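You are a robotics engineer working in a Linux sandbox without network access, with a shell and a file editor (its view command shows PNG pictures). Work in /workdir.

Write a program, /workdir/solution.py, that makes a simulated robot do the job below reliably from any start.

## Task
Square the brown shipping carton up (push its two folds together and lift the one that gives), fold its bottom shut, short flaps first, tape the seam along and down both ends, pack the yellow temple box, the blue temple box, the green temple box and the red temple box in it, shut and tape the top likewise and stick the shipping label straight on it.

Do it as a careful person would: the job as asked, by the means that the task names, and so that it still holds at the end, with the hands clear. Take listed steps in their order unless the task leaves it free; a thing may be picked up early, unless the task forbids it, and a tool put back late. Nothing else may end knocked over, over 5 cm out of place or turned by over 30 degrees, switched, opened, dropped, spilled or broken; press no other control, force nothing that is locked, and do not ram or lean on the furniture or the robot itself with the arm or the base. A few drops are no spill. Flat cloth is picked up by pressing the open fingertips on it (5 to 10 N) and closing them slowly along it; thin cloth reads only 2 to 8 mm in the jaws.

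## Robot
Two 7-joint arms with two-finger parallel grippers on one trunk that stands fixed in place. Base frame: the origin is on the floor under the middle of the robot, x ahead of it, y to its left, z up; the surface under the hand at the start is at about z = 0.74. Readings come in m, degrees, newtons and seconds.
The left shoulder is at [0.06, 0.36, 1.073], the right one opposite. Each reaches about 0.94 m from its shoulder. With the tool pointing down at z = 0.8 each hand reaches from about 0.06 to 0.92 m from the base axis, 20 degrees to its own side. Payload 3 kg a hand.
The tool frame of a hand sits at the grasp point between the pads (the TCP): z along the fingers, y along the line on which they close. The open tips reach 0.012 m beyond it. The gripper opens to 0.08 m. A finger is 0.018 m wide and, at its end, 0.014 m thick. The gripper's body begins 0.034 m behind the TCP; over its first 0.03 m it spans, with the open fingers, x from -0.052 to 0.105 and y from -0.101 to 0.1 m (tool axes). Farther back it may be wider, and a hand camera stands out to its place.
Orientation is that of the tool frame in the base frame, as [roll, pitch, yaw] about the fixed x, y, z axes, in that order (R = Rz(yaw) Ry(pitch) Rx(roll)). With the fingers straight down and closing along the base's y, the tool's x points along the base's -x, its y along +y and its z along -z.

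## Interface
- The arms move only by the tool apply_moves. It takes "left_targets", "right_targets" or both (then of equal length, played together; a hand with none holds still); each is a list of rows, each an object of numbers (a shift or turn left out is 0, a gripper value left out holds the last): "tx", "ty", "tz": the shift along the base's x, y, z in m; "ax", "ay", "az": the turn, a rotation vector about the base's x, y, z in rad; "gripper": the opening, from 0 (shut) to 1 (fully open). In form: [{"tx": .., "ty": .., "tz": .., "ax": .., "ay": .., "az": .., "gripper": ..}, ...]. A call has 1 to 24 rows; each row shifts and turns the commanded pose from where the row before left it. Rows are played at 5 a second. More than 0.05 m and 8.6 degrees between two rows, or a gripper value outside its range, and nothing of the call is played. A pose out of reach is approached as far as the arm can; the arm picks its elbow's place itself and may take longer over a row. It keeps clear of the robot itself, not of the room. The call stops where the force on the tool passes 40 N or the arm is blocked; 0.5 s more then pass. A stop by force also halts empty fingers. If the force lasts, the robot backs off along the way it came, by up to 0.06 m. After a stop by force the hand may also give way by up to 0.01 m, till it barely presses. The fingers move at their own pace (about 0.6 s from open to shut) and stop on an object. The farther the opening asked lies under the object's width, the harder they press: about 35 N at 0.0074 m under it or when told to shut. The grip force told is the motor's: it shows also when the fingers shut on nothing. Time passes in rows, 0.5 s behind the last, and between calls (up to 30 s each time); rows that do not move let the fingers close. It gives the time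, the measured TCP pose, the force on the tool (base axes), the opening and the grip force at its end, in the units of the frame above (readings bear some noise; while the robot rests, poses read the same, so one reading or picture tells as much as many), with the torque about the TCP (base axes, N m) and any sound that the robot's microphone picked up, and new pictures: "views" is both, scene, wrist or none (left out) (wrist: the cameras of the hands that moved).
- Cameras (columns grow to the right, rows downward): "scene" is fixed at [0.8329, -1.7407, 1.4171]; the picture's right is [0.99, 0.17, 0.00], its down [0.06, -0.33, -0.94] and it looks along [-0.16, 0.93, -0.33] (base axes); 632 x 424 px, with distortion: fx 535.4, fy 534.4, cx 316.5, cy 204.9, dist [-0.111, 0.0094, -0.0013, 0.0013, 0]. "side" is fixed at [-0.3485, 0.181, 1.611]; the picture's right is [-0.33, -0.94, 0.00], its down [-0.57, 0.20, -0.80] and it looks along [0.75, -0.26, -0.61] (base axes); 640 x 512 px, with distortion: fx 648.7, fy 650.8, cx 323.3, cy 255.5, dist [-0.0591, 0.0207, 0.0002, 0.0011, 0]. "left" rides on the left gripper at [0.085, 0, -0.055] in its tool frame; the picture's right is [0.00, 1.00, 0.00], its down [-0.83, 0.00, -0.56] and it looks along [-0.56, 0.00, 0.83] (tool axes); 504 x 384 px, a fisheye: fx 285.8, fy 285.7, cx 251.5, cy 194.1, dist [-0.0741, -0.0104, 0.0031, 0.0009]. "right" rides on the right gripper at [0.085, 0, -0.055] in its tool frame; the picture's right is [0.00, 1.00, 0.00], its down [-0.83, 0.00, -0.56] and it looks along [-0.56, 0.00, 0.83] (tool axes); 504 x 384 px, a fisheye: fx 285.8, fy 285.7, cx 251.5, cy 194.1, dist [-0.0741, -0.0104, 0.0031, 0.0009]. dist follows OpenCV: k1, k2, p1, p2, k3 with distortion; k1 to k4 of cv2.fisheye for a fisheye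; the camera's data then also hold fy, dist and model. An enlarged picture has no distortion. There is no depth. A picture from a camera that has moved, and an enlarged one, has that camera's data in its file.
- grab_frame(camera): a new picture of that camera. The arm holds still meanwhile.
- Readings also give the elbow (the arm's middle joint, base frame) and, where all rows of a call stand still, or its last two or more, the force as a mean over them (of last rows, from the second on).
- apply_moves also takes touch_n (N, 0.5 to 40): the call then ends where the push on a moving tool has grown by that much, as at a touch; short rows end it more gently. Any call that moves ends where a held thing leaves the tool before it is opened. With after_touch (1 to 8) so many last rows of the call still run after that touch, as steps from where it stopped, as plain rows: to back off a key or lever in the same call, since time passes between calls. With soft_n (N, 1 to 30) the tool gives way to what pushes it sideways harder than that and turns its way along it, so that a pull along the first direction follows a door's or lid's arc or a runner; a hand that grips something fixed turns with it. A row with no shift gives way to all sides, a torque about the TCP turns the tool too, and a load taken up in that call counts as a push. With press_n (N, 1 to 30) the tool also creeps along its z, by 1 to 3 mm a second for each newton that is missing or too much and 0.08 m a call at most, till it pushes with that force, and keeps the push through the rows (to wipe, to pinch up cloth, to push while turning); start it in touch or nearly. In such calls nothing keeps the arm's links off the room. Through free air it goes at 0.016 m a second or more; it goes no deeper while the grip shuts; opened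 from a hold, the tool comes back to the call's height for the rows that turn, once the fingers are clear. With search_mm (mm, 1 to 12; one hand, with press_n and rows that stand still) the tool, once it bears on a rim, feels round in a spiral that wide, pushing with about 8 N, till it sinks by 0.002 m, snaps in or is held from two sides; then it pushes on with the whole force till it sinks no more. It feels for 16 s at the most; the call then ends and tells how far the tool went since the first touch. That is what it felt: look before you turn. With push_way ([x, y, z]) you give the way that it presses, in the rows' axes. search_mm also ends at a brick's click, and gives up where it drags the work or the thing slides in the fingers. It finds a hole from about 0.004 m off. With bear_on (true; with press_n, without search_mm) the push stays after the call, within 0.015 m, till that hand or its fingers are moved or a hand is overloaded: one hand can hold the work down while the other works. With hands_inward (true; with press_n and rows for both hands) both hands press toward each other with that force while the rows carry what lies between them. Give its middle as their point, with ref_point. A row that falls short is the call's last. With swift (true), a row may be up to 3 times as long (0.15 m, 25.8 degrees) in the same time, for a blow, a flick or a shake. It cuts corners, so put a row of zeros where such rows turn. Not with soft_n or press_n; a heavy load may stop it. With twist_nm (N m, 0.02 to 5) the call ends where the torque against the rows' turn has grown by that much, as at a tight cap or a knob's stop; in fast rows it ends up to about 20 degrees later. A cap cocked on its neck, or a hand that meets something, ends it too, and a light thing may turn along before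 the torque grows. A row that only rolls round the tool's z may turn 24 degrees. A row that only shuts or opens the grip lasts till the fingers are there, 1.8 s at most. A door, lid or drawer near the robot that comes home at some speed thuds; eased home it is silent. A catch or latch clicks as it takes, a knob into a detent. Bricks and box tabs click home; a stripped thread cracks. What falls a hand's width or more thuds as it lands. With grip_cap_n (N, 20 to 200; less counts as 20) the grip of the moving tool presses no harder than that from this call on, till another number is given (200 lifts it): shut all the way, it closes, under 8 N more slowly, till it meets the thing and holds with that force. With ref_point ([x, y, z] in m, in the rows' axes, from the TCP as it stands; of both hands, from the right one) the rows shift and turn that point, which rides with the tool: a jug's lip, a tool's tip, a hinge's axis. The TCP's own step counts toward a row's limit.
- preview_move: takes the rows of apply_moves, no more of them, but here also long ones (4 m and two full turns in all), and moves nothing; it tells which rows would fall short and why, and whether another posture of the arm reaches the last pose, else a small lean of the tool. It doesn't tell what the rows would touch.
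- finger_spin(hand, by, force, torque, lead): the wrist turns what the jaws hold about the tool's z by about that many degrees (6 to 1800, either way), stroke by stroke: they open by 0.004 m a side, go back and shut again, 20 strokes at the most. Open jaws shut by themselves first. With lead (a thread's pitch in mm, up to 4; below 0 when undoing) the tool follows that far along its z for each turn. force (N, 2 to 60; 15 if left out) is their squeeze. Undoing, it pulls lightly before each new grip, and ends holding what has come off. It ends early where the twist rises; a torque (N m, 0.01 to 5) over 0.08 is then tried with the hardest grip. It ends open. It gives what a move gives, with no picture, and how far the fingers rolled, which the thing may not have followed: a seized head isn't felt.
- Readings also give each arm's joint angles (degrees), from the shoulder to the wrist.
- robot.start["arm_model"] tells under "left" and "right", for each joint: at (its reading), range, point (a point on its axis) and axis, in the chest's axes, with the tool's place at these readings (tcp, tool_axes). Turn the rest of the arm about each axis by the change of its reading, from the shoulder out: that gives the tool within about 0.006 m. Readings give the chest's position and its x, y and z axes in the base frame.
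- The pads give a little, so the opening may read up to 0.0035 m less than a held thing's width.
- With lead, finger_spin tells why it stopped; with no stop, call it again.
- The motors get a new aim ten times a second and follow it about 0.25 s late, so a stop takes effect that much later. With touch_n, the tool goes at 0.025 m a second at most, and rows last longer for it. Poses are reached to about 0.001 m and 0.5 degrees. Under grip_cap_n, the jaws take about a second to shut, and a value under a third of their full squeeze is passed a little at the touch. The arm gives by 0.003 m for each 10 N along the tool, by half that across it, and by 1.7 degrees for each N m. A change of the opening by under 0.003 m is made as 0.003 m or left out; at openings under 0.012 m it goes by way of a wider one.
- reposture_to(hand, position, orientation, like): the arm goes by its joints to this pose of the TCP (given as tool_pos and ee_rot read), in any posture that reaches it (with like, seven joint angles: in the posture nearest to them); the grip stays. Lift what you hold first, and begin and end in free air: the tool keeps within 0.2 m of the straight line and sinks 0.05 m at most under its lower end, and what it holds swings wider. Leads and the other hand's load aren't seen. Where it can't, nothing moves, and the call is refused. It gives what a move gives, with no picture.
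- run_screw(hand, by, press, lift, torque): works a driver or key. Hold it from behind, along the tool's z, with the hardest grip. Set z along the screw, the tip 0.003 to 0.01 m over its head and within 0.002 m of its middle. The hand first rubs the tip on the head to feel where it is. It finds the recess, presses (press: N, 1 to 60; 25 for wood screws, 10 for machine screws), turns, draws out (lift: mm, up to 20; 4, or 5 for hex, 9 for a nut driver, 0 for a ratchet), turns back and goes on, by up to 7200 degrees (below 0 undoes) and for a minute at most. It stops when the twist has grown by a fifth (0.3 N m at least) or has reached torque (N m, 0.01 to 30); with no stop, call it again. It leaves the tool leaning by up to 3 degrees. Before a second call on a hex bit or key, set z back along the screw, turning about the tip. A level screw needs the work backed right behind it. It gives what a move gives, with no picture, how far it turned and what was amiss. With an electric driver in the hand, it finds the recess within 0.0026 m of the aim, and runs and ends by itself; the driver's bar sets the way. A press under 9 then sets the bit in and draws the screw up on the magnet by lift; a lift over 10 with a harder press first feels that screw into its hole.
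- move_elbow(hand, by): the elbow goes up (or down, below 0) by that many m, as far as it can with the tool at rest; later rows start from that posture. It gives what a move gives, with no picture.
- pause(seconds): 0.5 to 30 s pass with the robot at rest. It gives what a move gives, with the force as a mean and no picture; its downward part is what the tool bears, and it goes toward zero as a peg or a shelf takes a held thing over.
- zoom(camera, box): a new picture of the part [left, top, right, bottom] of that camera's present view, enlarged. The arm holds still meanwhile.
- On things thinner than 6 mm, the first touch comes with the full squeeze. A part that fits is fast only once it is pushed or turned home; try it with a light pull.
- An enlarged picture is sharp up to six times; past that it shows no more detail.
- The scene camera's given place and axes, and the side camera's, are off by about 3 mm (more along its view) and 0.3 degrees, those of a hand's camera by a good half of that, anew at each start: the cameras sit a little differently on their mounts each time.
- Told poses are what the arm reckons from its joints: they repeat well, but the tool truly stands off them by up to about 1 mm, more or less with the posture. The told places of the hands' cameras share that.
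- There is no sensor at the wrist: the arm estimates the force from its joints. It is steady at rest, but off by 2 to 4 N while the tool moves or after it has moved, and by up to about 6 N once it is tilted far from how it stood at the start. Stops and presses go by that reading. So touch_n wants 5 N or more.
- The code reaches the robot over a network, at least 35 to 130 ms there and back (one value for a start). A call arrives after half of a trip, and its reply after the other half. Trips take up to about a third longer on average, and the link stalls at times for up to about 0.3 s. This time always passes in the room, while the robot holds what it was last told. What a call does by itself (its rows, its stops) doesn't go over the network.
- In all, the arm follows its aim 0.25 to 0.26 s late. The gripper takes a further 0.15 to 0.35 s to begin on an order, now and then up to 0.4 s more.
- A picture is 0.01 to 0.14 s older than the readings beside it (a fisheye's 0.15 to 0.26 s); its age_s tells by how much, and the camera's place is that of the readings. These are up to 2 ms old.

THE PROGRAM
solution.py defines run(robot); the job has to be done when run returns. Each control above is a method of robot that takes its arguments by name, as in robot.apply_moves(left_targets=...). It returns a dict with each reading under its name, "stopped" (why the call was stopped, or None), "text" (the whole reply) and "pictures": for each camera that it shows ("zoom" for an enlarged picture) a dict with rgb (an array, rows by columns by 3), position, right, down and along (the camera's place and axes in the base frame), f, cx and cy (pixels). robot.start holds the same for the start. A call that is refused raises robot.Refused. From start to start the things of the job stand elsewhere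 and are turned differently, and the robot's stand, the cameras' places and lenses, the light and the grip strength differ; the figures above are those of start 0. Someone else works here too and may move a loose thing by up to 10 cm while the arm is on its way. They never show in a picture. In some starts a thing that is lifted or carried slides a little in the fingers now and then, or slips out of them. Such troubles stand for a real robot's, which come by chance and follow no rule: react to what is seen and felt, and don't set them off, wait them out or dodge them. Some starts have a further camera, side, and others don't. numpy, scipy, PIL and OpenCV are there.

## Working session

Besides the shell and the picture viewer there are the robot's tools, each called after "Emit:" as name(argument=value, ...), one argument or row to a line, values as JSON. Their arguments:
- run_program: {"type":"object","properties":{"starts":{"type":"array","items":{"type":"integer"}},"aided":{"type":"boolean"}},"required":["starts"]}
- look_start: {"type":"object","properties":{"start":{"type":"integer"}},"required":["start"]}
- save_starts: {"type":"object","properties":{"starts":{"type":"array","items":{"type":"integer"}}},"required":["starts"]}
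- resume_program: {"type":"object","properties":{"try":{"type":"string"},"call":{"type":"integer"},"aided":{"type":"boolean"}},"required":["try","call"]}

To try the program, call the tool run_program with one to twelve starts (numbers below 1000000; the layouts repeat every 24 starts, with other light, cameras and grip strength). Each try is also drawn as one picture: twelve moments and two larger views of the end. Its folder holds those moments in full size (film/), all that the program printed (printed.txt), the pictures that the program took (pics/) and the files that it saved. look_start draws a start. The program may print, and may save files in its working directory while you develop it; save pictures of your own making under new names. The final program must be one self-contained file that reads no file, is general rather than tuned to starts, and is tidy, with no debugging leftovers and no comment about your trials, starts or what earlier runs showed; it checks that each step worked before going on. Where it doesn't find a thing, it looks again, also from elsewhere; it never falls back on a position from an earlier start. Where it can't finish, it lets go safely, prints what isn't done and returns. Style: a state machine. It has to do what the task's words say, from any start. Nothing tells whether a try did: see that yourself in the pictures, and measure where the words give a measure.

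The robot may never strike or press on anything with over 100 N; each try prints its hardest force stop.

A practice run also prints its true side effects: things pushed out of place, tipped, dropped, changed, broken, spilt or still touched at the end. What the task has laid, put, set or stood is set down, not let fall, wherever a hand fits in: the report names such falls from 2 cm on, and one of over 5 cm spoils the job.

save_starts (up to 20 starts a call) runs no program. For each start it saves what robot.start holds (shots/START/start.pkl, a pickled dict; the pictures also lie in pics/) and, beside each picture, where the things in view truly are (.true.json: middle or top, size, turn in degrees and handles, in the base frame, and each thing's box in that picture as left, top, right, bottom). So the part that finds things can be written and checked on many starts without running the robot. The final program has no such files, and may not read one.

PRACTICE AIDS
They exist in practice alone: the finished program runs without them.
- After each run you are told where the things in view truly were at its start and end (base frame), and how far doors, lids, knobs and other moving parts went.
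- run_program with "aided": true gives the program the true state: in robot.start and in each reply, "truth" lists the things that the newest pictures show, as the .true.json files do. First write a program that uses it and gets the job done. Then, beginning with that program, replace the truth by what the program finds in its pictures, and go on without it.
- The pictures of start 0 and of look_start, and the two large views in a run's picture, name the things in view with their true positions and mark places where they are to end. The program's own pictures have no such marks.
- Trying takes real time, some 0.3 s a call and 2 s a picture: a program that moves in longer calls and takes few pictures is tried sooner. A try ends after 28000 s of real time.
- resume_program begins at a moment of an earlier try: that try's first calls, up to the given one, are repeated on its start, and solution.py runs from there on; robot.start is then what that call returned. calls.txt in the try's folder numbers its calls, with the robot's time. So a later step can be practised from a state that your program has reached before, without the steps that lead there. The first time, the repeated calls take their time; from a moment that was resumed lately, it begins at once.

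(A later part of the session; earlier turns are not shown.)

Emit:
run_program(
  starts=[106,110,111,112,113,114],
)

```text
start 106: the program ran to its end; ended at 737 s after 371 calls; force stops 0; side effects: none; picture: runs/083_start106/film.png
truly, at the start (base frame, m): brown shipping carton middle [0.645, -0.168, 0.742], turned -45.0 degrees; yellow temple box middle [0.457, -0.094, 0.757], turned 47.0 degrees; brown shipping carton inside top [0.613, -0.2, 0.828], turned -45.0 degrees; blue temple box middle [0.349, -0.054, 0.757], turned -92.0 degrees; green temple box middle [0.564, 0.012, 0.757], turned 46.0 degrees; red temple box middle [0.507, 0.068, 0.757], turned 43.0 degrees; shipping label middle [0.634, 0.139, 0.815], turned -45.0 degrees; label feeder middle [0.653, 0.158, 0.777], turned -45.0 degrees; brown shipping carton left bottom flap middle [0.556, -0.207, 0.749], turned to 0.0 degrees (shut 90.0, open 0.0); brown shipping carton front bottom flap middle [0.578, -0.235, 0.742], turned to 0.0 degrees (shut 90.0, open 0.0); brown shipping carton left wall middle [0.62, -0.144, 0.749], turned to 2.0 degrees (shut 90.0, open 0.0); brown shipping carton back bottom flap middle [0.699, -0.355, 0.752], turned to 0.0 degrees (shut 90.0, open 0.0); brown shipping carton right bottom flap middle [0.726, -0.377, 0.745], turned to -0.0 degrees (shut 90.0, open 0.0); brown shipping carton back wall middle [0.765, -0.289, 0.752], turned to 178.0 degrees (shut 90.0, open 0.0); brown shipping carton left top flap middle [0.684, -0.08, 0.749], turned to 0.0 degrees (shut 90.0, open 0.0); brown shipping carton front top flap middle [0.711, -0.102, 0.742], turned to 0.0 degrees (shut 90.0, open 0.0)
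truly, at the end (base frame, m): brown shipping carton middle [0.759, -0.248, 0.792], turned -82.0 degrees; yellow temple box middle [0.673, -0.168, 0.764], turned 14.0 degrees; brown shipping carton inside top [0.673, -0.26, 0.748], turned -82.0 degrees; blue temple box middle [0.699, -0.355, 0.764], turned -174.0 degrees; green temple box middle [0.564, 0.012, 0.757], turned 46.0 degrees; red temple box middle [0.507, 0.068, 0.757], turned 43.0 degrees; shipping label middle [0.634, 0.139, 0.815], turned -45.0 degrees; brown shipping carton right top flap middle [0.69, -0.384, 0.882], turned to -0.0 degrees (shut 90.0, open 0.0); brown shipping carton back top flap middle [0.589, -0.278, 0.886], turned to 1.1 degrees (shut 90.0, open 0.0); brown shipping carton right wall middle [0.69, -0.384, 0.792], turned to 87.8 degrees (shut 90.0, open 0.0); brown shipping carton back wall middle [0.588, -0.278, 0.792], turned to 92.2 degrees (shut 90.0, open 0.0); brown shipping carton front top flap middle [0.76, -0.248, 0.886], turned to -1.5 degrees (shut 90.0, open 0.0); brown shipping carton right bottom flap middle [0.683, -0.341, 0.745], turned to 89.8 degrees (shut 90.0, open 0.0)
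truly, parts that move: brown shipping carton left bottom flap turns from 90 (shut) to 0 (open) degrees: 0 at the start, -0.8 to 129.2 on the way, 89.8 at the end; brown shipping carton front bottom flap turns from 90 (shut) to 0 (open) degrees: 0 at the start, -1.5 to 90.3 on the way, 90 at the end; brown shipping carton left wall turns from 90 (shut) to 0 (open) degrees: 2 at the start, 2 to 131.9 on the way, 87.8 at the end; brown shipping carton back bottom flap turns from 90 (shut) to 0 (open) degrees: 0 at the start, -4.9 to 90.3 on the way, 90 at the end; brown shipping carton right bottom flap turns from 90 (shut) to 0 (open) degrees: -0 at the start, -0.3 to 129.6 on the way, 89.8 at the end; brown shipping carton back wall turns from 90 (shut) to 0 (open) degrees: 178 at the start, 48.1 to 178 on the way, 92.2 at the end; brown shipping carton left top flap turns from 90 (shut) to 0 (open) degrees: 0 at the start, -0.3 to 0 on the way, -0.3 at the end; brown shipping carton front top flap turns from 90 (shut) to 0 (open) degrees: 0 at the start, -1.5 to 1.4 on the way, -1.5 at the end
place_box: stopped in row 5 (right hand): the held thing left the tool; the commanded pose is now the measured one
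pick_box: the blue box can't be seen
pick_box: the blue box can't be seen
pick_box: the blue box can't be seen
pick_box: the blue box can't be seen
pick_box: the blue box can't be seen
pick_box: the blue box can't be seen
pick_box: the blue box can't be seen
pick_box: the blue box can't be seen
Not done: pack the boxes; fold its top; tape its top; put the tape gun back; stick the label on straight

start 110: the program ran to its end; ended at 1107 s after 544 calls; force stops 0; side effects: none; picture: runs/083_start110/film.png
truly, at the start (base frame, m): brown shipping carton middle [0.645, -0.168, 0.742], turned -45.0 degrees; yellow temple box middle [0.457, -0.094, 0.757], turned 47.0 degrees; brown shipping carton inside top [0.613, -0.2, 0.828], turned -45.0 degrees; blue temple box middle [0.401, -0.038, 0.757], turned 43.0 degrees; green temple box middle [0.564, 0.012, 0.757], turned 46.0 degrees; red temple box middle [0.496, 0.114, 0.757], turned -112.0 degrees; shipping label middle [0.634, 0.139, 0.815], turned -45.0 degrees; label feeder middle [0.653, 0.158, 0.777], turned -45.0 degrees; brown shipping carton left bottom flap middle [0.556, -0.207, 0.749], turned to 0.0 degrees (shut 90.0, open 0.0); brown shipping carton front bottom flap middle [0.578, -0.235, 0.742], turned to 0.0 degrees (shut 90.0, open 0.0); brown shipping carton left wall middle [0.62, -0.144, 0.749], turned to 2.0 degrees (shut 90.0, open 0.0); brown shipping carton left top flap middle [0.684, -0.08, 0.749], turned to 0.0 degrees (shut 90.0, open 0.0); brown shipping carton front top flap middle [0.711, -0.102, 0.742], turned to 0.0 degrees (shut 90.0, open 0.0); brown shipping carton back bottom flap middle [0.699, -0.355, 0.752], turned to 0.0 degrees (shut 90.0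, open 0.0); brown shipping carton back wall middle [0.765, -0.289, 0.752], turned to 178.0 degrees (shut 90.0, open 0.0); brown shipping carton right bottom flap middle [0.726, -0.377, 0.745], turned to -0.0 degrees (shut 90.0, open 0.0)
truly, at the end (base frame, m): brown shipping carton middle [0.698, -0.182, 0.792], turned -61.0 degrees; yellow temple box middle [0.59, -0.135, 0.764], turned -146.0 degrees; brown shipping carton inside top [0.622, -0.223, 0.748], turned -61.0 degrees; blue temple box middle [0.683, -0.301, 0.764], turned 27.0 degrees; green temple box middle [0.662, -0.265, 0.764], turned 27.0 degrees; red temple box middle [0.628, -0.203, 0.762], turned -149.0 degrees; shipping label middle [0.667, -0.216, 0.845], turned 29.0 degrees; brown shipping carton right top flap middle [0.66, -0.295, 0.839], turned to 89.9 degrees (shut 90.0, open 0.0); brown shipping carton back top flap middle [0.586, -0.249, 0.843], turned to 90.0 degrees (shut 90.0, open 0.0); brown shipping carton back wall middle [0.549, -0.27, 0.792], turned to 92.0 degrees (shut 90.0, open 0.0); brown shipping carton right wall middle [0.682, -0.333, 0.792], turned to 88.0 degrees (shut 90.0, open 0.0); brown shipping carton front top flap middle [0.66, -0.202, 0.843], turned to 90.2 degrees (shut 90.0, open 0.0)
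truly, parts that move: brown shipping carton left bottom flap turns from 90 (shut) to 0 (open) degrees: 0 at the start, -0.7 to 130 on the way, 89.7 at the end; brown shipping carton front bottom flap turns from 90 (shut) to 0 (open) degrees: 0 at the start, -1.5 to 90.3 on the way, 90 at the end; brown shipping carton left wall turns from 90 (shut) to 0 (open) degrees: 2 at the start, 2 to 131.9 on the way, 88 at the end; brown shipping carton left top flap turns from 90 (shut) to 0 (open) degrees: 0 at the start, -0.7 to 132.5 on the way, 89.9 at the end; brown shipping carton front top flap turns from 90 (shut) to 0 (open) degrees: 0 at the start, -5.1 to 90.4 on the way, 90.2 at the end; brown shipping carton back bottom flap turns from 90 (shut) to 0 (open) degrees: 0 at the start, -5.1 to 90.3 on the way, 90 at the end; brown shipping carton back wall turns from 90 (shut) to 0 (open) degrees: 178 at the start, 48.1 to 178 on the way, 92 at the end; brown shipping carton right bottom flap turns from 90 (shut) to 0 (open) degrees: -0 at the start, -0.2 to 131.3 on the way, 89.7 at the end
pick_box: the blue box is not in the jaws
pick_box: stopped in row 4 (right hand): the held thing left the tool; the commanded pose is now the measured one
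pick_box: stopped in row 4 (right hand): the held thing left the tool; the commanded pose is now the measured one
recover_packing: stopped in row 1 (right hand): the held thing left the tool; the commanded pose is now the measured one
The carton is packed, taped and labelled.

start 111: the program ran to its end; ended at 803 s after 410 calls; force stops 0; side effects: none; picture: runs/083_start111/film.png
truly, at the start (base frame, m): brown shipping carton middle [0.645, -0.168, 0.742], turned -45.0 degrees; yellow temple box middle [0.457, -0.094, 0.757], turned 47.0 degrees; brown shipping carton inside top [0.613, -0.2, 0.828], turned -45.0 degrees; blue temple box middle [0.368, -0.05, 0.757], turned 135.0 degrees; green temple box middle [0.554, 0.098, 0.757], turned 149.0 degrees; red temple box middle [0.46, 0.03, 0.757], turned -136.0 degrees; shipping label middle [0.634, 0.139, 0.815], turned -45.0 degrees; brown shipping carton left bottom flap middle [0.556, -0.207, 0.749], turned to 0.0 degrees (shut 90.0, open 0.0); brown shipping carton front bottom flap middle [0.578, -0.235, 0.742], turned to 0.0 degrees (shut 90.0, open 0.0); label feeder middle [0.653, 0.158, 0.777], turned -45.0 degrees; brown shipping carton left wall middle [0.62, -0.144, 0.749], turned to 2.0 degrees (shut 90.0, open 0.0); brown shipping carton back bottom flap middle [0.699, -0.355, 0.752], turned to 0.0 degrees (shut 90.0, open 0.0); brown shipping carton right bottom flap middle [0.726, -0.377, 0.745], turned to -0.0 degrees (shut 90.0, open 0.0); brown shipping carton back wall middle [0.765, -0.289, 0.752], turned to 178.0 degrees (shut 90.0, open 0.0); brown shipping carton left top flap middle [0.684, -0.08, 0.749], turned to 0.0 degrees (shut 90.0, open 0.0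); brown shipping carton front top flap middle [0.711, -0.102, 0.742], turned to 0.0 degrees (shut 90.0, open 0.0)
truly, at the end (base frame, m): brown shipping carton middle [0.772, -0.261, 0.792], turned -83.0 degrees; yellow temple box middle [0.683, -0.175, 0.764], turned 9.0 degrees; brown shipping carton inside top [0.686, -0.272, 0.748], turned -83.0 degrees; blue temple box middle [0.712, -0.355, 0.764], turned 6.0 degrees; green temple box middle [0.693, -0.216, 0.764], turned -171.0 degrees; red temple box middle [0.46, 0.03, 0.757], turned -136.0 degrees; shipping label middle [0.634, 0.139, 0.815], turned -45.0 degrees; brown shipping carton right top flap middle [0.701, -0.395, 0.882], turned to 0.1 degrees (shut 90.0, open 0.0); brown shipping carton back top flap middle [0.601, -0.288, 0.886], turned to 1.3 degrees (shut 90.0, open 0.0); brown shipping carton right wall middle [0.701, -0.395, 0.792], turned to 88.0 degrees (shut 90.0, open 0.0); brown shipping carton back wall middle [0.6, -0.288, 0.792], turned to 92.0 degrees (shut 90.0, open 0.0); brown shipping carton front top flap middle [0.773, -0.261, 0.886], turned to -1.5 degrees (shut 90.0, open 0.0); brown shipping carton right bottom flap middle [0.694, -0.353, 0.745], turned to 89.7 degrees (shut 90.0, open 0.0)
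truly, parts that move: brown shipping carton left bottom flap turns from 90 (shut) to 0 (open) degrees: 0 at the start, -0.3 to 130.1 on the way, 89.7 at the end; brown shipping carton front bottom flap turns from 90 (shut) to 0 (open) degrees: 0 at the start, -1.5 to 90.3 on the way, 90 at the end; brown shipping carton left wall turns from 90 (shut) to 0 (open) degrees: 2 at the start, 2 to 132 on the way, 88 at the end; brown shipping carton back bottom flap turns from 90 (shut) to 0 (open) degrees: 0 at the start, -5.1 to 90.3 on the way, 90 at the end; brown shipping carton right bottom flap turns from 90 (shut) to 0 (open) degrees: -0 at the start, -0 to 130.6 on the way, 89.7 at the end; brown shipping carton back wall turns from 90 (shut) to 0 (open) degrees: 178 at the start, 48 to 178 on the way, 92 at the end; brown shipping carton left top flap turns from 90 (shut) to 0 (open) degrees: 0 at the start, -0.9 to 0 on the way, -0.7 at the end; brown shipping carton front top flap turns from 90 (shut) to 0 (open) degrees: 0 at the start, -4.1 to 2 on the way, -1.5 at the end
pick_box: the green box can't be seen
pick_box: the green box can't be seen
pick_box: the green box can't be seen
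pick_box: the green box can't be seen
pick_box: the green box can't be seen
pick_box: the green box can't be seen
pick_box: the green box can't be seen
pick_box: the green box can't be seen
pick_box: the green box can't be seen
Not done: pack the boxes; fold its top; tape its top; put the tape gun back; stick the label on straight

start 112: the program ran to its end; ended at 1117 s after 518 calls; force stops 0; side effects: none; picture: runs/083_start112/film.png
truly, at the start (base frame, m): brown shipping carton middle [0.645, -0.168, 0.742], turned -45.0 degrees; yellow temple box middle [0.457, -0.094, 0.757], turned 47.0 degrees; brown shipping carton inside top [0.613, -0.2, 0.828], turned -45.0 degrees; blue temple box middle [0.4, -0.014, 0.757], turned 126.0 degrees; green temple box middle [0.564, 0.012, 0.757], turned 46.0 degrees; red temple box middle [0.507, 0.068, 0.757], turned 43.0 degrees; shipping label middle [0.634, 0.139, 0.815], turned -45.0 degrees; label feeder middle [0.653, 0.158, 0.777], turned -45.0 degrees; brown shipping carton left bottom flap middle [0.556, -0.207, 0.749], turned to 0.0 degrees (shut 90.0, open 0.0); brown shipping carton front bottom flap middle [0.578, -0.235, 0.742], turned to 0.0 degrees (shut 90.0, open 0.0); brown shipping carton left wall middle [0.62, -0.144, 0.749], turned to 2.0 degrees (shut 90.0, open 0.0); brown shipping carton back bottom flap middle [0.699, -0.355, 0.752], turned to 0.0 degrees (shut 90.0, open 0.0); brown shipping carton left top flap middle [0.684, -0.08, 0.749], turned to 0.0 degrees (shut 90.0, open 0.0); brown shipping carton back wall middle [0.765, -0.289, 0.752], turned to 178.0 degrees (shut 90.0, open 0.0); brown shipping carton right bottom flap middle [0.726, -0.377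, 0.745], turned to -0.0 degrees (shut 90.0, open 0.0); brown shipping carton front top flap middle [0.711, -0.102, 0.742], turned to 0.0 degrees (shut 90.0, open 0.0)
truly, at the end (base frame, m): brown shipping carton middle [0.702, -0.179, 0.792], turned -61.0 degrees; yellow temple box middle [0.584, -0.139, 0.764], turned 36.0 degrees; brown shipping carton inside top [0.626, -0.22, 0.748], turned -61.0 degrees; blue temple box middle [0.674, -0.3, 0.764], turned 21.0 degrees; green temple box middle [0.614, -0.17, 0.764], turned -144.0 degrees; red temple box middle [0.646, -0.226, 0.762], turned 29.0 degrees; shipping label middle [0.673, -0.214, 0.845], turned 29.0 degrees; brown shipping carton right top flap middle [0.664, -0.293, 0.839], turned to 89.9 degrees (shut 90.0, open 0.0); brown shipping carton back top flap middle [0.591, -0.247, 0.843], turned to 90.0 degrees (shut 90.0, open 0.0); brown shipping carton back wall middle [0.553, -0.268, 0.792], turned to 92.2 degrees (shut 90.0, open 0.0); brown shipping carton right wall middle [0.686, -0.33, 0.792], turned to 87.8 degrees (shut 90.0, open 0.0); brown shipping carton front top flap middle [0.664, -0.199, 0.843], turned to 90.1 degrees (shut 90.0, open 0.0)
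truly, parts that move: brown shipping carton left bottom flap turns from 90 (shut) to 0 (open) degrees: 0 at the start, -0.2 to 131 on the way, 89.7 at the end; brown shipping carton front bottom flap turns from 90 (shut) to 0 (open) degrees: 0 at the start, -1 to 90.3 on the way, 90 at the end; brown shipping carton left wall turns from 90 (shut) to 0 (open) degrees: 2 at the start, 2 to 132.1 on the way, 87.8 at the end; brown shipping carton back bottom flap turns from 90 (shut) to 0 (open) degrees: 0 at the start, -4.9 to 90.3 on the way, 90 at the end; brown shipping carton left top flap turns from 90 (shut) to 0 (open) degrees: 0 at the start, -0.8 to 131.4 on the way, 89.9 at the end; brown shipping carton back wall turns from 90 (shut) to 0 (open) degrees: 178 at the start, 47.9 to 178 on the way, 92.2 at the end; brown shipping carton right bottom flap turns from 90 (shut) to 0 (open) degrees: -0 at the start, -0 to 130 on the way, 89.7 at the end; brown shipping carton front top flap turns from 90 (shut) to 0 (open) degrees: 0 at the start, -6.4 to 90.3 on the way, 90.1 at the end
fold_short_flaps: the hand does not pass between the long flaps
The carton is packed, taped and labelled.

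start 113: the program ran to its end; ended at 716 s after 333 calls; force stops 0; side effects: none; picture: runs/083_start113/film.png
truly, at the start (base frame, m): brown shipping carton middle [0.645, -0.168, 0.742], turned -45.0 degrees; yellow temple box middle [0.457, -0.094, 0.757], turned 47.0 degrees; brown shipping carton inside top [0.613, -0.2, 0.828], turned -45.0 degrees; blue temple box middle [0.401, -0.037, 0.757], turned 43.0 degrees; green temple box middle [0.564, 0.012, 0.757], turned 46.0 degrees; red temple box middle [0.468, 0.083, 0.757], turned -145.0 degrees; shipping label middle [0.634, 0.139, 0.815], turned -45.0 degrees; label feeder middle [0.653, 0.158, 0.777], turned -45.0 degrees; brown shipping carton left bottom flap middle [0.556, -0.207, 0.749], turned to 0.0 degrees (shut 90.0, open 0.0); brown shipping carton front bottom flap middle [0.579, -0.235, 0.742], turned to 0.0 degrees (shut 90.0, open 0.0); brown shipping carton back bottom flap middle [0.699, -0.355, 0.752], turned to 0.0 degrees (shut 90.0, open 0.0); brown shipping carton left wall middle [0.62, -0.143, 0.749], turned to 2.0 degrees (shut 90.0, open 0.0); brown shipping carton right bottom flap middle [0.726, -0.377, 0.745], turned to -0.0 degrees (shut 90.0, open 0.0); brown shipping carton back wall middle [0.765, -0.288, 0.752], turned to 178.0 degrees (shut 90.0, open 0.0); brown shipping carton right wall middle [0.79, -0.313, 0.745], turned to 2.0 degrees (shut 90.0, open 0.0); brown shipping carton left top flap middle [0.684, -0.08, 0.749], turned to 0.0 degrees (shut 90.0, open 0.0)
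truly, at the end (base frame, m): brown shipping carton middle [0.756, -0.255, 0.792], turned -82.0 degrees; yellow temple box middle [0.671, -0.168, 0.764], turned -171.0 degrees; brown shipping carton inside top [0.67, -0.266, 0.748], turned -82.0 degrees; blue temple box middle [0.7, -0.356, 0.764], turned 7.0 degrees; green temple box middle [0.566, 0.075, 0.757], turned 45.0 degrees; red temple box middle [0.468, 0.083, 0.757], turned -145.0 degrees; shipping label middle [0.634, 0.139, 0.815], turned -45.0 degrees; brown shipping carton right top flap middle [0.687, -0.389, 0.882], turned to 0.0 degrees (shut 90.0, open 0.0); brown shipping carton back top flap middle [0.585, -0.282, 0.886], turned to 1.0 degrees (shut 90.0, open 0.0); brown shipping carton right wall middle [0.687, -0.389, 0.792], turned to 88.5 degrees (shut 90.0, open 0.0); brown shipping carton back wall middle [0.584, -0.282, 0.792], turned to 91.5 degrees (shut 90.0, open 0.0); brown shipping carton front top flap middle [0.757, -0.255, 0.886], turned to -1.5 degrees (shut 90.0, open 0.0); brown shipping carton right bottom flap middle [0.68, -0.347, 0.745], turned to 89.8 degrees (shut 90.0, open 0.0)
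truly, parts that move: brown shipping carton left bottom flap turns from 90 (shut) to 0 (open) degrees: 0 at the start, -0.4 to 130.4 on the way, 89.8 at the end; brown shipping carton front bottom flap turns from 90 (shut) to 0 (open) degrees: 0 at the start, -1.3 to 90.3 on the way, 90 at the end; brown shipping carton back bottom flap turns from 90 (shut) to 0 (open) degrees: 0 at the start, -4.8 to 90.3 on the way, 90 at the end; brown shipping carton left wall turns from 90 (shut) to 0 (open) degrees: 2 at the start, 2 to 131.4 on the way, 88.5 at the end; brown shipping carton right bottom flap turns from 90 (shut) to 0 (open) degrees: -0 at the start, -0 to 130.9 on the way, 89.8 at the end; brown shipping carton back wall turns from 90 (shut) to 0 (open) degrees: 178 at the start, 48.6 to 178 on the way, 91.5 at the end; brown shipping carton right wall turns from 90 (shut) to 0 (open) degrees: 2 at the start, 2 to 131.4 on the way, 88.5 at the end; brown shipping carton left top flap turns from 90 (shut) to 0 (open) degrees: 0 at the start, -0.8 to 0 on the way, -0.6 at the end
pick_box: a finger meets something at the green box
pick_box: the green box has gone
pick_box: the green box has gone
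pick_box: the green box has gone
pick_box: the green box has gone
pick_box: the green box has gone
pick_box: the green box has gone
pick_box: the green box has gone
pick_box: the green box has gone
Not done: pack the boxes; fold its top; tape its top; put the tape gun back; stick the label on straight

start 114: the program ran to its end; ended at 1064 s after 511 calls; force stops 1, the hardest at 40 N; side effects: none; picture: runs/083_start114/film.png
truly, at the start (base frame, m): brown shipping carton middle [0.645, -0.168, 0.742], turned -45.0 degrees; yellow temple box middle [0.449, -0.107, 0.757], turned 76.0 degrees; brown shipping carton inside top [0.613, -0.2, 0.828], turned -45.0 degrees; blue temple box middle [0.401, -0.038, 0.757], turned 43.0 degrees; green temple box middle [0.583, 0.025, 0.757], turned 37.0 degrees; red temple box middle [0.465, 0.081, 0.757], turned 47.0 degrees; shipping label middle [0.634, 0.139, 0.815], turned -45.0 degrees; brown shipping carton left bottom flap middle [0.556, -0.207, 0.749], turned to 0.0 degrees (shut 90.0, open 0.0); label feeder middle [0.653, 0.158, 0.777], turned -45.0 degrees; brown shipping carton front bottom flap middle [0.578, -0.235, 0.742], turned to 0.0 degrees (shut 90.0, open 0.0); brown shipping carton left wall middle [0.62, -0.144, 0.749], turned to 2.0 degrees (shut 90.0, open 0.0); brown shipping carton back bottom flap middle [0.699, -0.355, 0.752], turned to 0.0 degrees (shut 90.0, open 0.0); brown shipping carton left top flap middle [0.684, -0.08, 0.749], turned to 0.0 degrees (shut 90.0, open 0.0); brown shipping carton back wall middle [0.765, -0.289, 0.752], turned to 178.0 degrees (shut 90.0, open 0.0); brown shipping carton right bottom flap middle [0.726, -0.377, 0.745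], turned to -0.0 degrees (shut 90.0, open 0.0); brown shipping carton front top flap middle [0.711, -0.102, 0.742], turned to 0.0 degrees (shut 90.0, open 0.0)
truly, at the end (base frame, m): brown shipping carton middle [0.697, -0.184, 0.792], turned -61.0 degrees; yellow temple box middle [0.586, -0.141, 0.764], turned 36.0 degrees; brown shipping carton inside top [0.622, -0.227, 0.748], turned -61.0 degrees; blue temple box middle [0.68, -0.306, 0.764], turned 28.0 degrees; green temple box middle [0.664, -0.267, 0.764], turned -152.0 degrees; red temple box middle [0.629, -0.211, 0.76], turned 29.0 degrees; shipping label middle [0.668, -0.219, 0.845], turned 30.0 degrees; brown shipping carton right top flap middle [0.66, -0.298, 0.839], turned to 89.9 degrees (shut 90.0, open 0.0); brown shipping carton back top flap middle [0.586, -0.252, 0.843], turned to 90.0 degrees (shut 90.0, open 0.0); brown shipping carton back wall middle [0.548, -0.273, 0.792], turned to 91.7 degrees (shut 90.0, open 0.0); brown shipping carton right wall middle [0.682, -0.335, 0.792], turned to 88.3 degrees (shut 90.0, open 0.0); brown shipping carton front top flap middle [0.66, -0.205, 0.843], turned to 90.2 degrees (shut 90.0, open 0.0); brown shipping carton left top flap middle [0.585, -0.16, 0.839], turned to 89.9 degrees (shut 90.0, open 0.0)
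truly, parts that move: brown shipping carton left bottom flap turns from 90 (shut) to 0 (open) degrees: 0 at the start, -0.3 to 128.6 on the way, 89.7 at the end; brown shipping carton front bottom flap turns from 90 (shut) to 0 (open) degrees: 0 at the start, -1.5 to 90.3 on the way, 90 at the end; brown shipping carton left wall turns from 90 (shut) to 0 (open) degrees: 2 at the start, 2 to 132.3 on the way, 88.3 at the end; brown shipping carton back bottom flap turns from 90 (shut) to 0 (open) degrees: 0 at the start, -4.7 to 90.3 on the way, 90 at the end; brown shipping carton left top flap turns from 90 (shut) to 0 (open) degrees: 0 at the start, -0.2 to 131.8 on the way, 89.9 at the end; brown shipping carton back wall turns from 90 (shut) to 0 (open) degrees: 178 at the start, 47.7 to 178 on the way, 91.7 at the end; brown shipping carton right bottom flap turns from 90 (shut) to 0 (open) degrees: -0 at the start, -0.9 to 130.8 on the way, 89.7 at the end; brown shipping carton front top flap turns from 90 (shut) to 0 (open) degrees: 0 at the start, -4 to 90.3 on the way, 90.2 at the end
fold_long_flaps: stopped in row 8 (right hand): the force on the tool passed its limit at 40 N (the readings are from after the stop); the commanded pose is now the measured one
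The carton is packed, taped and labelled.
```

```bash
cd /workdir; cat src/70_pack.py
```

```text
    # ---- turning over

    def clamping(self, axis, turn, tilt, gap):
        """Both hands at the carton's end walls, on an axis through them. The left one's open
        fingers turn the carton, which spins on a corner of the right one's fingertips."""
        edge = HEEL if tilt > 0 else TOE
        return (axis.at(0, 0, 0, rot(X, turn)).at(-END - gap, 0, edge[0], aim(180, tilt - 90), edge),
                axis.at(END + gap, 0, 0, rot(X, 35) @ aim(180, 48) @ rot(X, 6), TOE + Y * FINGER))

    def clamp(self, axis, turn, tilt):
        """Bring both hands into their postures over the carton's ends, and close in on the end
        walls. It gives the gap at which the hands hold firmly."""
        arms, along, upright = self.arms, axis.R[:, 0], self.carton.upright
        left, right = self.clamping(axis.moved(Z * (0.17 if upright else 0.12)), turn, tilt, 0.045 if upright else 0.03)
        if not upright:
            arms.fly(left=Pose(left.p + Z * 0.08 - along * 0.05, aim(axis.yaw + 60, 10)))
        arms.fly(left=arms.target["left"], jaws={"left": STROKE, "right": 0},
                 right=Pose(right.p + Z * 0.08 + along * 0.05, aim(axis.yaw + 150, 10)))
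        arms.reposture("right", right, (-45, 40, 35, 98, 35, 72, -162))
        arms.reposture("left", left, (45, 35, -10, 100, 70, 35, -100) if upright else (45, 18, 0, 118, 88, 8, 85))
        left, right = self.clamping(axis, turn, tilt, 0.012)
        arms.move(left=left, right=right, step=0.025, rest=1)
        free = arms.force("right") - arms.force("left")
        for gap in np.arange(-0.001, -0.008, -0.001):
            left, right = self.clamping(axis, turn, tilt, gap)
            arms.move(left=left, right=right, step=0.004)
            if (arms.force("right") - arms.force("left") - free) @ along > 17:
                self.clamped = True
                return gap
        raise Trouble("the carton is not between the hands")

    def carry(self, gap, *stations):
        """Lead the clamped carton through stations: its axis, its turn and the left hand's tilt."""
        path = []
        for (a, *before), (b, *after) in zip(stations, stations[1:]):
            angles = np.subtract(after, before)
            count = int(max(np.linalg.norm(b.p - a.p) / 0.014, (np.degrees(np.linalg.norm(turn_between(a, b))) + np.hypot(*angles)) / 5)) + 1
            path += [self.clamping(between(a, b, i / count), *(before + angles * i / count), gap) for i in range(1, count + 1)]
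        left, right = map(list, zip(*path))
        self.arms.move(left=left, right=right)

    def unclamp(self, axis, turn, tilt, gap):
        """Set the carton down and draw the hands back."""
        path = [self.clamping(axis.moved(Z * z), turn, tilt, g) for z, g in ((-0.001, gap), (-0.001, 0.004), (0.01, 0.02))]
        left, right = map(list, zip(*path))
        self.arms.move(left=left, right=right, step=0.004)
        self.clamped = False
        left, right = self.clamping(axis.moved(Z * 0.17), turn, tilt, 0.045)
        self.arms.fly(left=left, right=right)

    def packing_pose(self):
        """A place for the carton with room for both hands beside it, and for one at each box."""
        start, others = self.table.local(self.work_poses()[0].p)[0], self.obstacles()
        middles, skins = [block.pose.p for block in self.boxes.values()], (hand_skin(STROKE), hand_skin(0))

        def room(pose):
            hands = self.clamping(pose.at(0, 0, AXIS), 180, -44, 0.015)
            return min(0.01, clearance(middles, Carton(pose, True).boards()) - 0.112, slack("left", hands[0]) - 0.015,
                       *[clearance(hand(skin), others) for hand, skin in zip(hands, skins)])

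        return max((self.table.at(start + shift, 0.13, 0, rot(Z, yaw))
                    for shift in np.arange(0.06, 0.17, 0.015) for yaw in (-40, -45, -34, -50)), key=room)

    def turn_over(self):
        """Lift the carton between both hands, roll it over and set it on its taped bottom."""
        self.review_boxes()
        carton, goal = self.see_carton(flaps=SHUT), self.packing_pose()
        first, last = carton.pose.at(0, 0, carton.top - AXIS), goal.at(0, 0, AXIS)
        aloft = self.work_poses()[0].at(0.02, -0.005, 0.22, rot(Z, -25) @ rot(Y, 10))
        gap = self.clamp(first, 0, 45)
        rolling = [(aloft, turn, np.interp(turn, (0, 60, 120, 180), (45, 14, 6, -22))) for turn in range(0, 181, 20)]
        self.carry(gap, (first, 0, 45), (first.moved(Z * 0.05), 0, 45), *rolling,
                   (last.moved(Z * 0.06), 180, -44), (last.moved(Z * 0.01), 180, -44))
        self.unclamp(last, 180, -44, gap)
        self.carton = Carton(goal, True, 180 - carton.shear, (1.3,) * 4)
        self.see_carton(flaps=UNBENT)
        self.park("left", "right")
        return "check_packing"

    # ---- packing

    def swing_to(self, goal, **options):
        """Lead the right hand, fingers down, to a goal; it turns the way that its wrist allows."""
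        start = self.arms.target["right"]
        middle = (start.p + goal.p) / 2
        yaw = bearing(middle - SHOULDER["right"]) + 45 + (wrist_spin(start) + wrist_spin(goal)) / 2
        detour = np.degrees(np.linalg.norm(turn_between(start, goal))) > 90
        self.arms.fly(right=[Pose(middle, aim(yaw))] * int(detour) + [goal], turn=8, rest=1, **options)

    def next_colour(self):
        return next(colour for colour in PACKING_ORDER if colour in self.boxes)

    def see_boxes(self, reach):
        """Measure the boxes on the table that the open right hand sees. It gives their colours."""
        shot = self.arms.shot("right", BODY_ROW)
        shot.hiding += corners_of(hand_blocks(self.arms.pose("right"), STROKE - 0.006)[4:])
        shot.hiding.append(self.label((CORNERS - 0.5) * (LABEL + 0.008)))
        found = {colour: find_box(shot, colour, block.pose, reach) for colour, block in self.boxes.items()}
        found = {colour: block for colour, block in found.items()
                 if block and np.linalg.norm(block.pose.p - self.boxes[colour].pose.p) < (reach * 1.5 if colour == self.next_colour() else 0.13)}
        self.boxes.update(found)
        return list(found)

    def look_for_box(self, colour):
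        """Look where the box was, and then over the table."""
        middle = self.carton.pose.p
        places = [(self.boxes[colour].pose.p, 0.33)] + [(middle + self.table.R @ vec(x, y, 0), 0.42) for x, y in
                                                        ((-0.25, 0.05), (-0.1, 0.17), (0.15, 0), (-0.1, -0.05))]
        for place, distance in places:
            view = looking_at(place, distance, aim(bearing(place - SHOULDER["right"]), -5))
            self.swing_to(within_reach("right", view), jaws={"right": STROKE})
            self.boxes[colour] = box_block(on_table(*place[:2], 0))
            if colour in self.see_boxes(0.26):
                return
        raise Trouble(f"the {colour} box can't be seen")

    def room_for(self, colour, grip):
        """How freely the hand stands at a grip on a box."""
        others = self.obstacles(but=colour) + self.carton.boards()
        skin = hand_skin(2 * self.boxes[colour].high[1] + 0.012)
        if slack("right", grip.moved(Z * 0.1)) < 0.01 or abs(wrist_spin(grip)) > 150:
            return -1.0
        return min(clearance(grip.moved(Z * z)(skin), others) for z in (0, 0.04))

    def best_grip(self, colour):
        """The grip for packing a box; failing that, the freest one. Also whether it is the former."""
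        block = self.boxes[colour]

        def worth(grip):
            return min(self.room_for(colour, grip), 0.012) - 1e-5 * abs(wrist_spin(grip))

        grip = max((box_grip(block, end) for end in (0, 180)), key=worth)
        if worth(grip) > 0.002:
            return grip, True
        return max((box_grip(block, end, offset, pitch) for offset in (0, -0.015, 0.015, -0.03, 0.03, -0.04, 0.04)
                    for pitch in (0, -20, 20) for end in (0, 180)), key=worth), False

    def pick_box(self):
        """Find the next box, look again from right above it, grip it and lift it."""
        arms, colour = self.arms, self.next_colour()
        self.look_for_box(colour)
        for tries_left in (2, 1, 0):
            planned = self.boxes[colour].pose
            self.swing_to(self.best_grip(colour)[0].moved(Z * 0.1))
            require(colour in self.see_boxes(0.18), f"the {colour} box has gone")
            grip, final = self.best_grip(colour)
            still = np.linalg.norm(self.boxes[colour].pose.p - planned.p) < 0.012
            require(still or tries_left, f"the {colour} box keeps moving")
            if still and (grip.R * arms.target["right"].R).sum() > 2.7:
                break
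        else:
            self.swing_to(grip.moved(Z * 0.1))
        block = self.boxes[colour]
        arms.move(right=grip.moved(Z * 0.03), jaws={"right": 2 * block.high[1] + 0.012}, step=0.025, rest=1)
        require(not arms.move(right=grip, step=0.005, touch_n=9), f"a finger meets something at the {colour} box")
        arms.grip(right=0)
        arms.move(right=grip.moved(Z * 0.05), step=0.015)
        require(abs(arms.opening("right") - 2 * block.high[1]) < 0.006, f"the {colour} box is not in the jaws")
        self.held = Block(grip.inverse() @ block.pose, block.low, block.high)
        return "place_box" if final else "shift_box"

    def shift_box(self):
        """Set the held box down at a free place nearby, to grip it anew."""
        arms, colour = self.arms, self.next_colour()
        old, others = self.boxes[colour].pose, self.obstacles(but=colour) + self.carton.boards()
        places = [self.table.at(x, y, 0, rot(Z, 90 + wrap(old.yaw - self.table.yaw - 90 + 90, 360) // 180 * 180))
                  for x in self.table.local(self.carton.pose.p)[0] - np.arange(0.24, 0.4, 0.03) for y in np.arange(0.09, 0.25, 0.03)]

        def worth(place):
            block = Block(place, self.held.low, self.held.high)
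            room = min(0.015, clearance(block.skin(), others), self.room_for(colour, place @ self.held.pose.inverse()),
                       max(self.room_for(colour, box_grip(block, end)) for end in (0, 180)))
            return room - 0.02 * np.linalg.norm(place.p - old.p)

        place = max(places, key=worth)
        down = place @ self.held.pose.inverse()
        rise = max(0.12 + down.p[2] - arms.target["right"].p[2], 0)
        arms.move(right=arms.target["right"].moved(Z * rise), step=0.03)
        self.swing_to(down.moved(Z * (arms.target["right"].p[2] - down.p[2])), step=0.03)
        arms.move(right=down.moved(Z * 0.015), step=0.025)
        arms.move(right=down, step=0.005, touch_n=7)
        arms.grip(right=2 * self.held.high[1] + 0.012)
        arms.fly(right=down.moved(Z * 0.12))
        self.boxes[colour], self.held = Block(place, self.held.low, self.held.high), None
        return "check_packing"

    def over_carton(self):
        """The right hand's pose for looking straight down into the open carton."""
        rim = self.carton.pose(0, 0, self.carton.crease + FLAP)
        views = [looking_at(rim, 0.24, aim(self.carton.pose.yaw + 90, pitch)) for pitch in (-20, -16, -12, -8)]
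        return next((view for view in views if slack("right", view) > 0.025), views[-1])

    def look_inside(self):
        """For each box in the carton, from where to where it lies along the seam."""
        self.swing_to(self.over_carton())
        shot = self.arms.shot("right")
        plan = Plan(shot, self.see_carton([shot], flaps=UNBENT).pose(0, 0, 0.041), 0.16)
        place, spans = self.carton.pose.local(plan.points), {}
        inside = (np.abs(place[..., 0]) < LONG / 2 + 0.01) & (np.abs(place[..., 1]) < SHORT / 2 + 0.01)
        for colour in PACKING_ORDER:
            parts = [blob for blob in plan.blobs((plan.evidence(colour) > 0.3) & inside) if blob.sum() > 25]
            if parts and hull_of(parts).sum() * plan.CELL ** 2 > 0.002:
                spans[colour] = np.percentile(place[np.any(parts, axis=0)][:, 0], (1, 99))
        return spans

    def see_held_box(self, shot, colour):
        """Measure how the box sits in the jaws: it may slide and tilt between the pads."""
        hand, held = self.arms.pose("right"), self.held

        def seat(q):
            return Block(hand.at(*q[:3], rot(Y, q[3])) @ held.pose, held.low, held.high)

        view = View(shot, hand(0.03, 0, 0), 0.065, rim=0.001)
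        evidence = view.filled(view.evidence(colour), [seat((x, y, 0, 0)).corners() for x in (-0.006, 0.006) for y in (-0.002, 0.002)])
        found, score = fit([(view, evidence)], lambda q: [seat(q).corners()], np.zeros(4), (0.006, 0.001, 0.003, 4), rounds=16)
        require(score > 0.35, f"the {colour} box sits badly in the jaws")
        self.held = Block(hand.inverse() @ seat(found * (1, 0, 1, 1)).pose, held.low, held.high)
        return seat(found)

    def inside(self, x, z, y=0.021):
        """The right hand's fingertips in the carton. Off its middle, the hand leans to fit in."""
        lean = np.sign(x) * np.interp(abs(x), (0, 0.02, 0.025), (0, 6, 10))
        return self.carton.pose.at(x, y, z, rot(Y, -lean) @ aim(90, PACKING_PITCH), TIP)

    def enter(self):
        """Go in between the flaps: the hand's back goes first and makes room for its camera."""
        way = [self.inside(0, self.carton.crease + FLAP + z, y) for y, z in
               ((0.016, 0.04), (0.016, -0.055), (0.026, -0.062), (0.026, -0.078), (0.021, -0.09))]
        self.arms.move(right=way[0], step=0.03)
        require(not self.arms.move(right=way[1:], step=0.005, touch_n=9), "the hand does not pass between the flaps")

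    def leave(self):
        self.arms.move(right=[self.inside(0, 0.08), self.inside(0, 0.225)], step=0.025)

    def place_box(self):
        """Lower the box into the carton and lean it on the rim of a short bottom flap."""
        arms, colour, x, view = self.arms, self.next_colour(), self.slot, self.over_carton()
        arms.move(right=between(arms.target["right"], Pose(view.p, arms.target["right"].R), 0.15).moved(Z * 0.17), step=0.03)
        self.swing_to(view, step=0.03)
        shot = arms.shot("right", BODY_ROW)
        block = self.see_held_box(shot, colour)
        if not -0.059 < (self.held.corners() @ rot(Y, -PACKING_PITCH).T)[:, 0].min() < -0.040:
            return "shift_box"
        shot.hiding.append(Block(block.pose, block.low - 0.002, block.high + 0.002).corners())
        shot.last_row = FINGER_ROW
        self.see_carton([shot], flaps=UNBENT)
        floor = 2 * BOARD + TABLE_Z - self.inside(0, 0)(self.held.corners())[:, 2].min()
        self.enter()
        arms.move(right=[self.inside(x, 0.07), self.inside(x, floor)], step=0.005, touch_n=8)
        if arms.pose("right")(TIP)[2] - TABLE_Z > floor + 0.018 and self.roomy:
            self.leave()
            return "shift_box"
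        arms.grip(right=2 * self.held.high[1] + 0.008)
        self.held = None
        arms.move(right=self.inside(0.92 * x, max(0.058, arms.pose("right")(TIP)[2] - TABLE_Z + 0.03)), step=0.015)
        if len(self.boxes) > 1:
            self.push_apart(-0.02 * np.sign(x), len(PACKING_ORDER) - len(self.boxes) + 1)
        self.leave()
        return "check_packing"

    def push_apart(self, x, count):
        """Come down between the boxes and push them toward the end walls: with the shut fingers,
        and farther by opening them, as far as so many boxes leave room."""
        arms, end = self.arms, 0.02 * np.sign(self.slot)
        arms.move(right=self.inside(x, 0.058), jaws={"right": 0}, step=0.015, rest=1)
        if arms.move(right=self.inside(x, 0.021), step=0.005, touch_n=8):
            return
        arms.move(right=[self.inside(end, 0.021)] + [self.inside(-0.6 * end, 0.021)] * (count > 2), step=0.008)
        arms.grip(right=0.064 if count > 2 else STROKE)
        arms.move(right=self.inside(-0.6 * end if count > 2 else -end, 0.021), step=0.008)
        arms.move(right=self.inside(0, 0.025), jaws={"right": 0.02}, step=0.004)

    def check_packing(self):
        """Note which boxes lie in the carton, and see that there is room for the next one."""
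        for tries_left in (2, 1, 0):
            spans = self.look_inside()
            self.boxes = {colour: block for colour, block in self.boxes.items() if colour not in spans}
            if not self.boxes:
                self.done("pack the boxes")
                return "bring_back"
            edges = [-LONG / 2, *np.ravel(sorted(spans.values(), key=min)), LONG / 2]
            low, high = max(zip(edges[::2], edges[1::2]), key=lambda gap: min(gap[1], 0.07) - max(gap[0], -0.07))
            middle = (low + high) / 2
            offset = np.clip(max(-low, high) - 0.045, 0.018, 0.025) if len(self.boxes) > 1 else min(abs(middle), 0.025)
            self.slot = offset if middle > 0 else -offset
            self.roomy = min(self.slot - low, high - self.slot) > BOX[1] / 2 + FINGER + 0.004
            if self.roomy or not tries_left:
                return "pick_box"
            self.enter()
            self.push_apart(np.clip(middle, -0.02, 0.02), len(spans))
            self.leave()

    def recover_packing(self):
        """Draw the hand up; a box that it still holds is set down and taken anew."""
        arms, hand = self.arms, self.arms.pose("right")
        arms.settle("right")
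        holds = self.held and abs(arms.opening("right") - 2 * self.held.high[1]) < 0.006
        tip = self.carton.pose.local(hand(TIP))
        if np.all(np.abs(tip) < (LONG / 2, SHORT / 2, 0.2)):
            self.leave()
        else:
            arms.fly(right=within_reach("right", hand.moved(Z * max(0.24 - tip[2], 0))), step=0.025)
        if holds:
            return "shift_box"
        self.held = None
        return "check_packing"

    def bring_back(self):
        """Carry the carton between both hands to where they can fold and tape it."""
        carton, goal = self.see_carton(flaps=UNBENT), self.work_pose()
        height, lift, *hold = (AXIS, 0, 180, -44) if carton.upright else (carton.top - AXIS, 0.01, 0, 45)
        first, last = carton.pose.at(0, 0, height), goal.at(0, 0, height)
        gap = self.clamp(first, *hold)
        self.carry(gap, *[(axis, *hold) for axis in (first, first.moved(Z * lift), last.moved(Z * lift))])
        self.unclamp(last, *hold, gap)
        self.carton = Carton(goal, carton.upright, carton.shear, carton.flaps)
        self.see_carton(flaps=UNBENT)
        return "fold_short_flaps"
```

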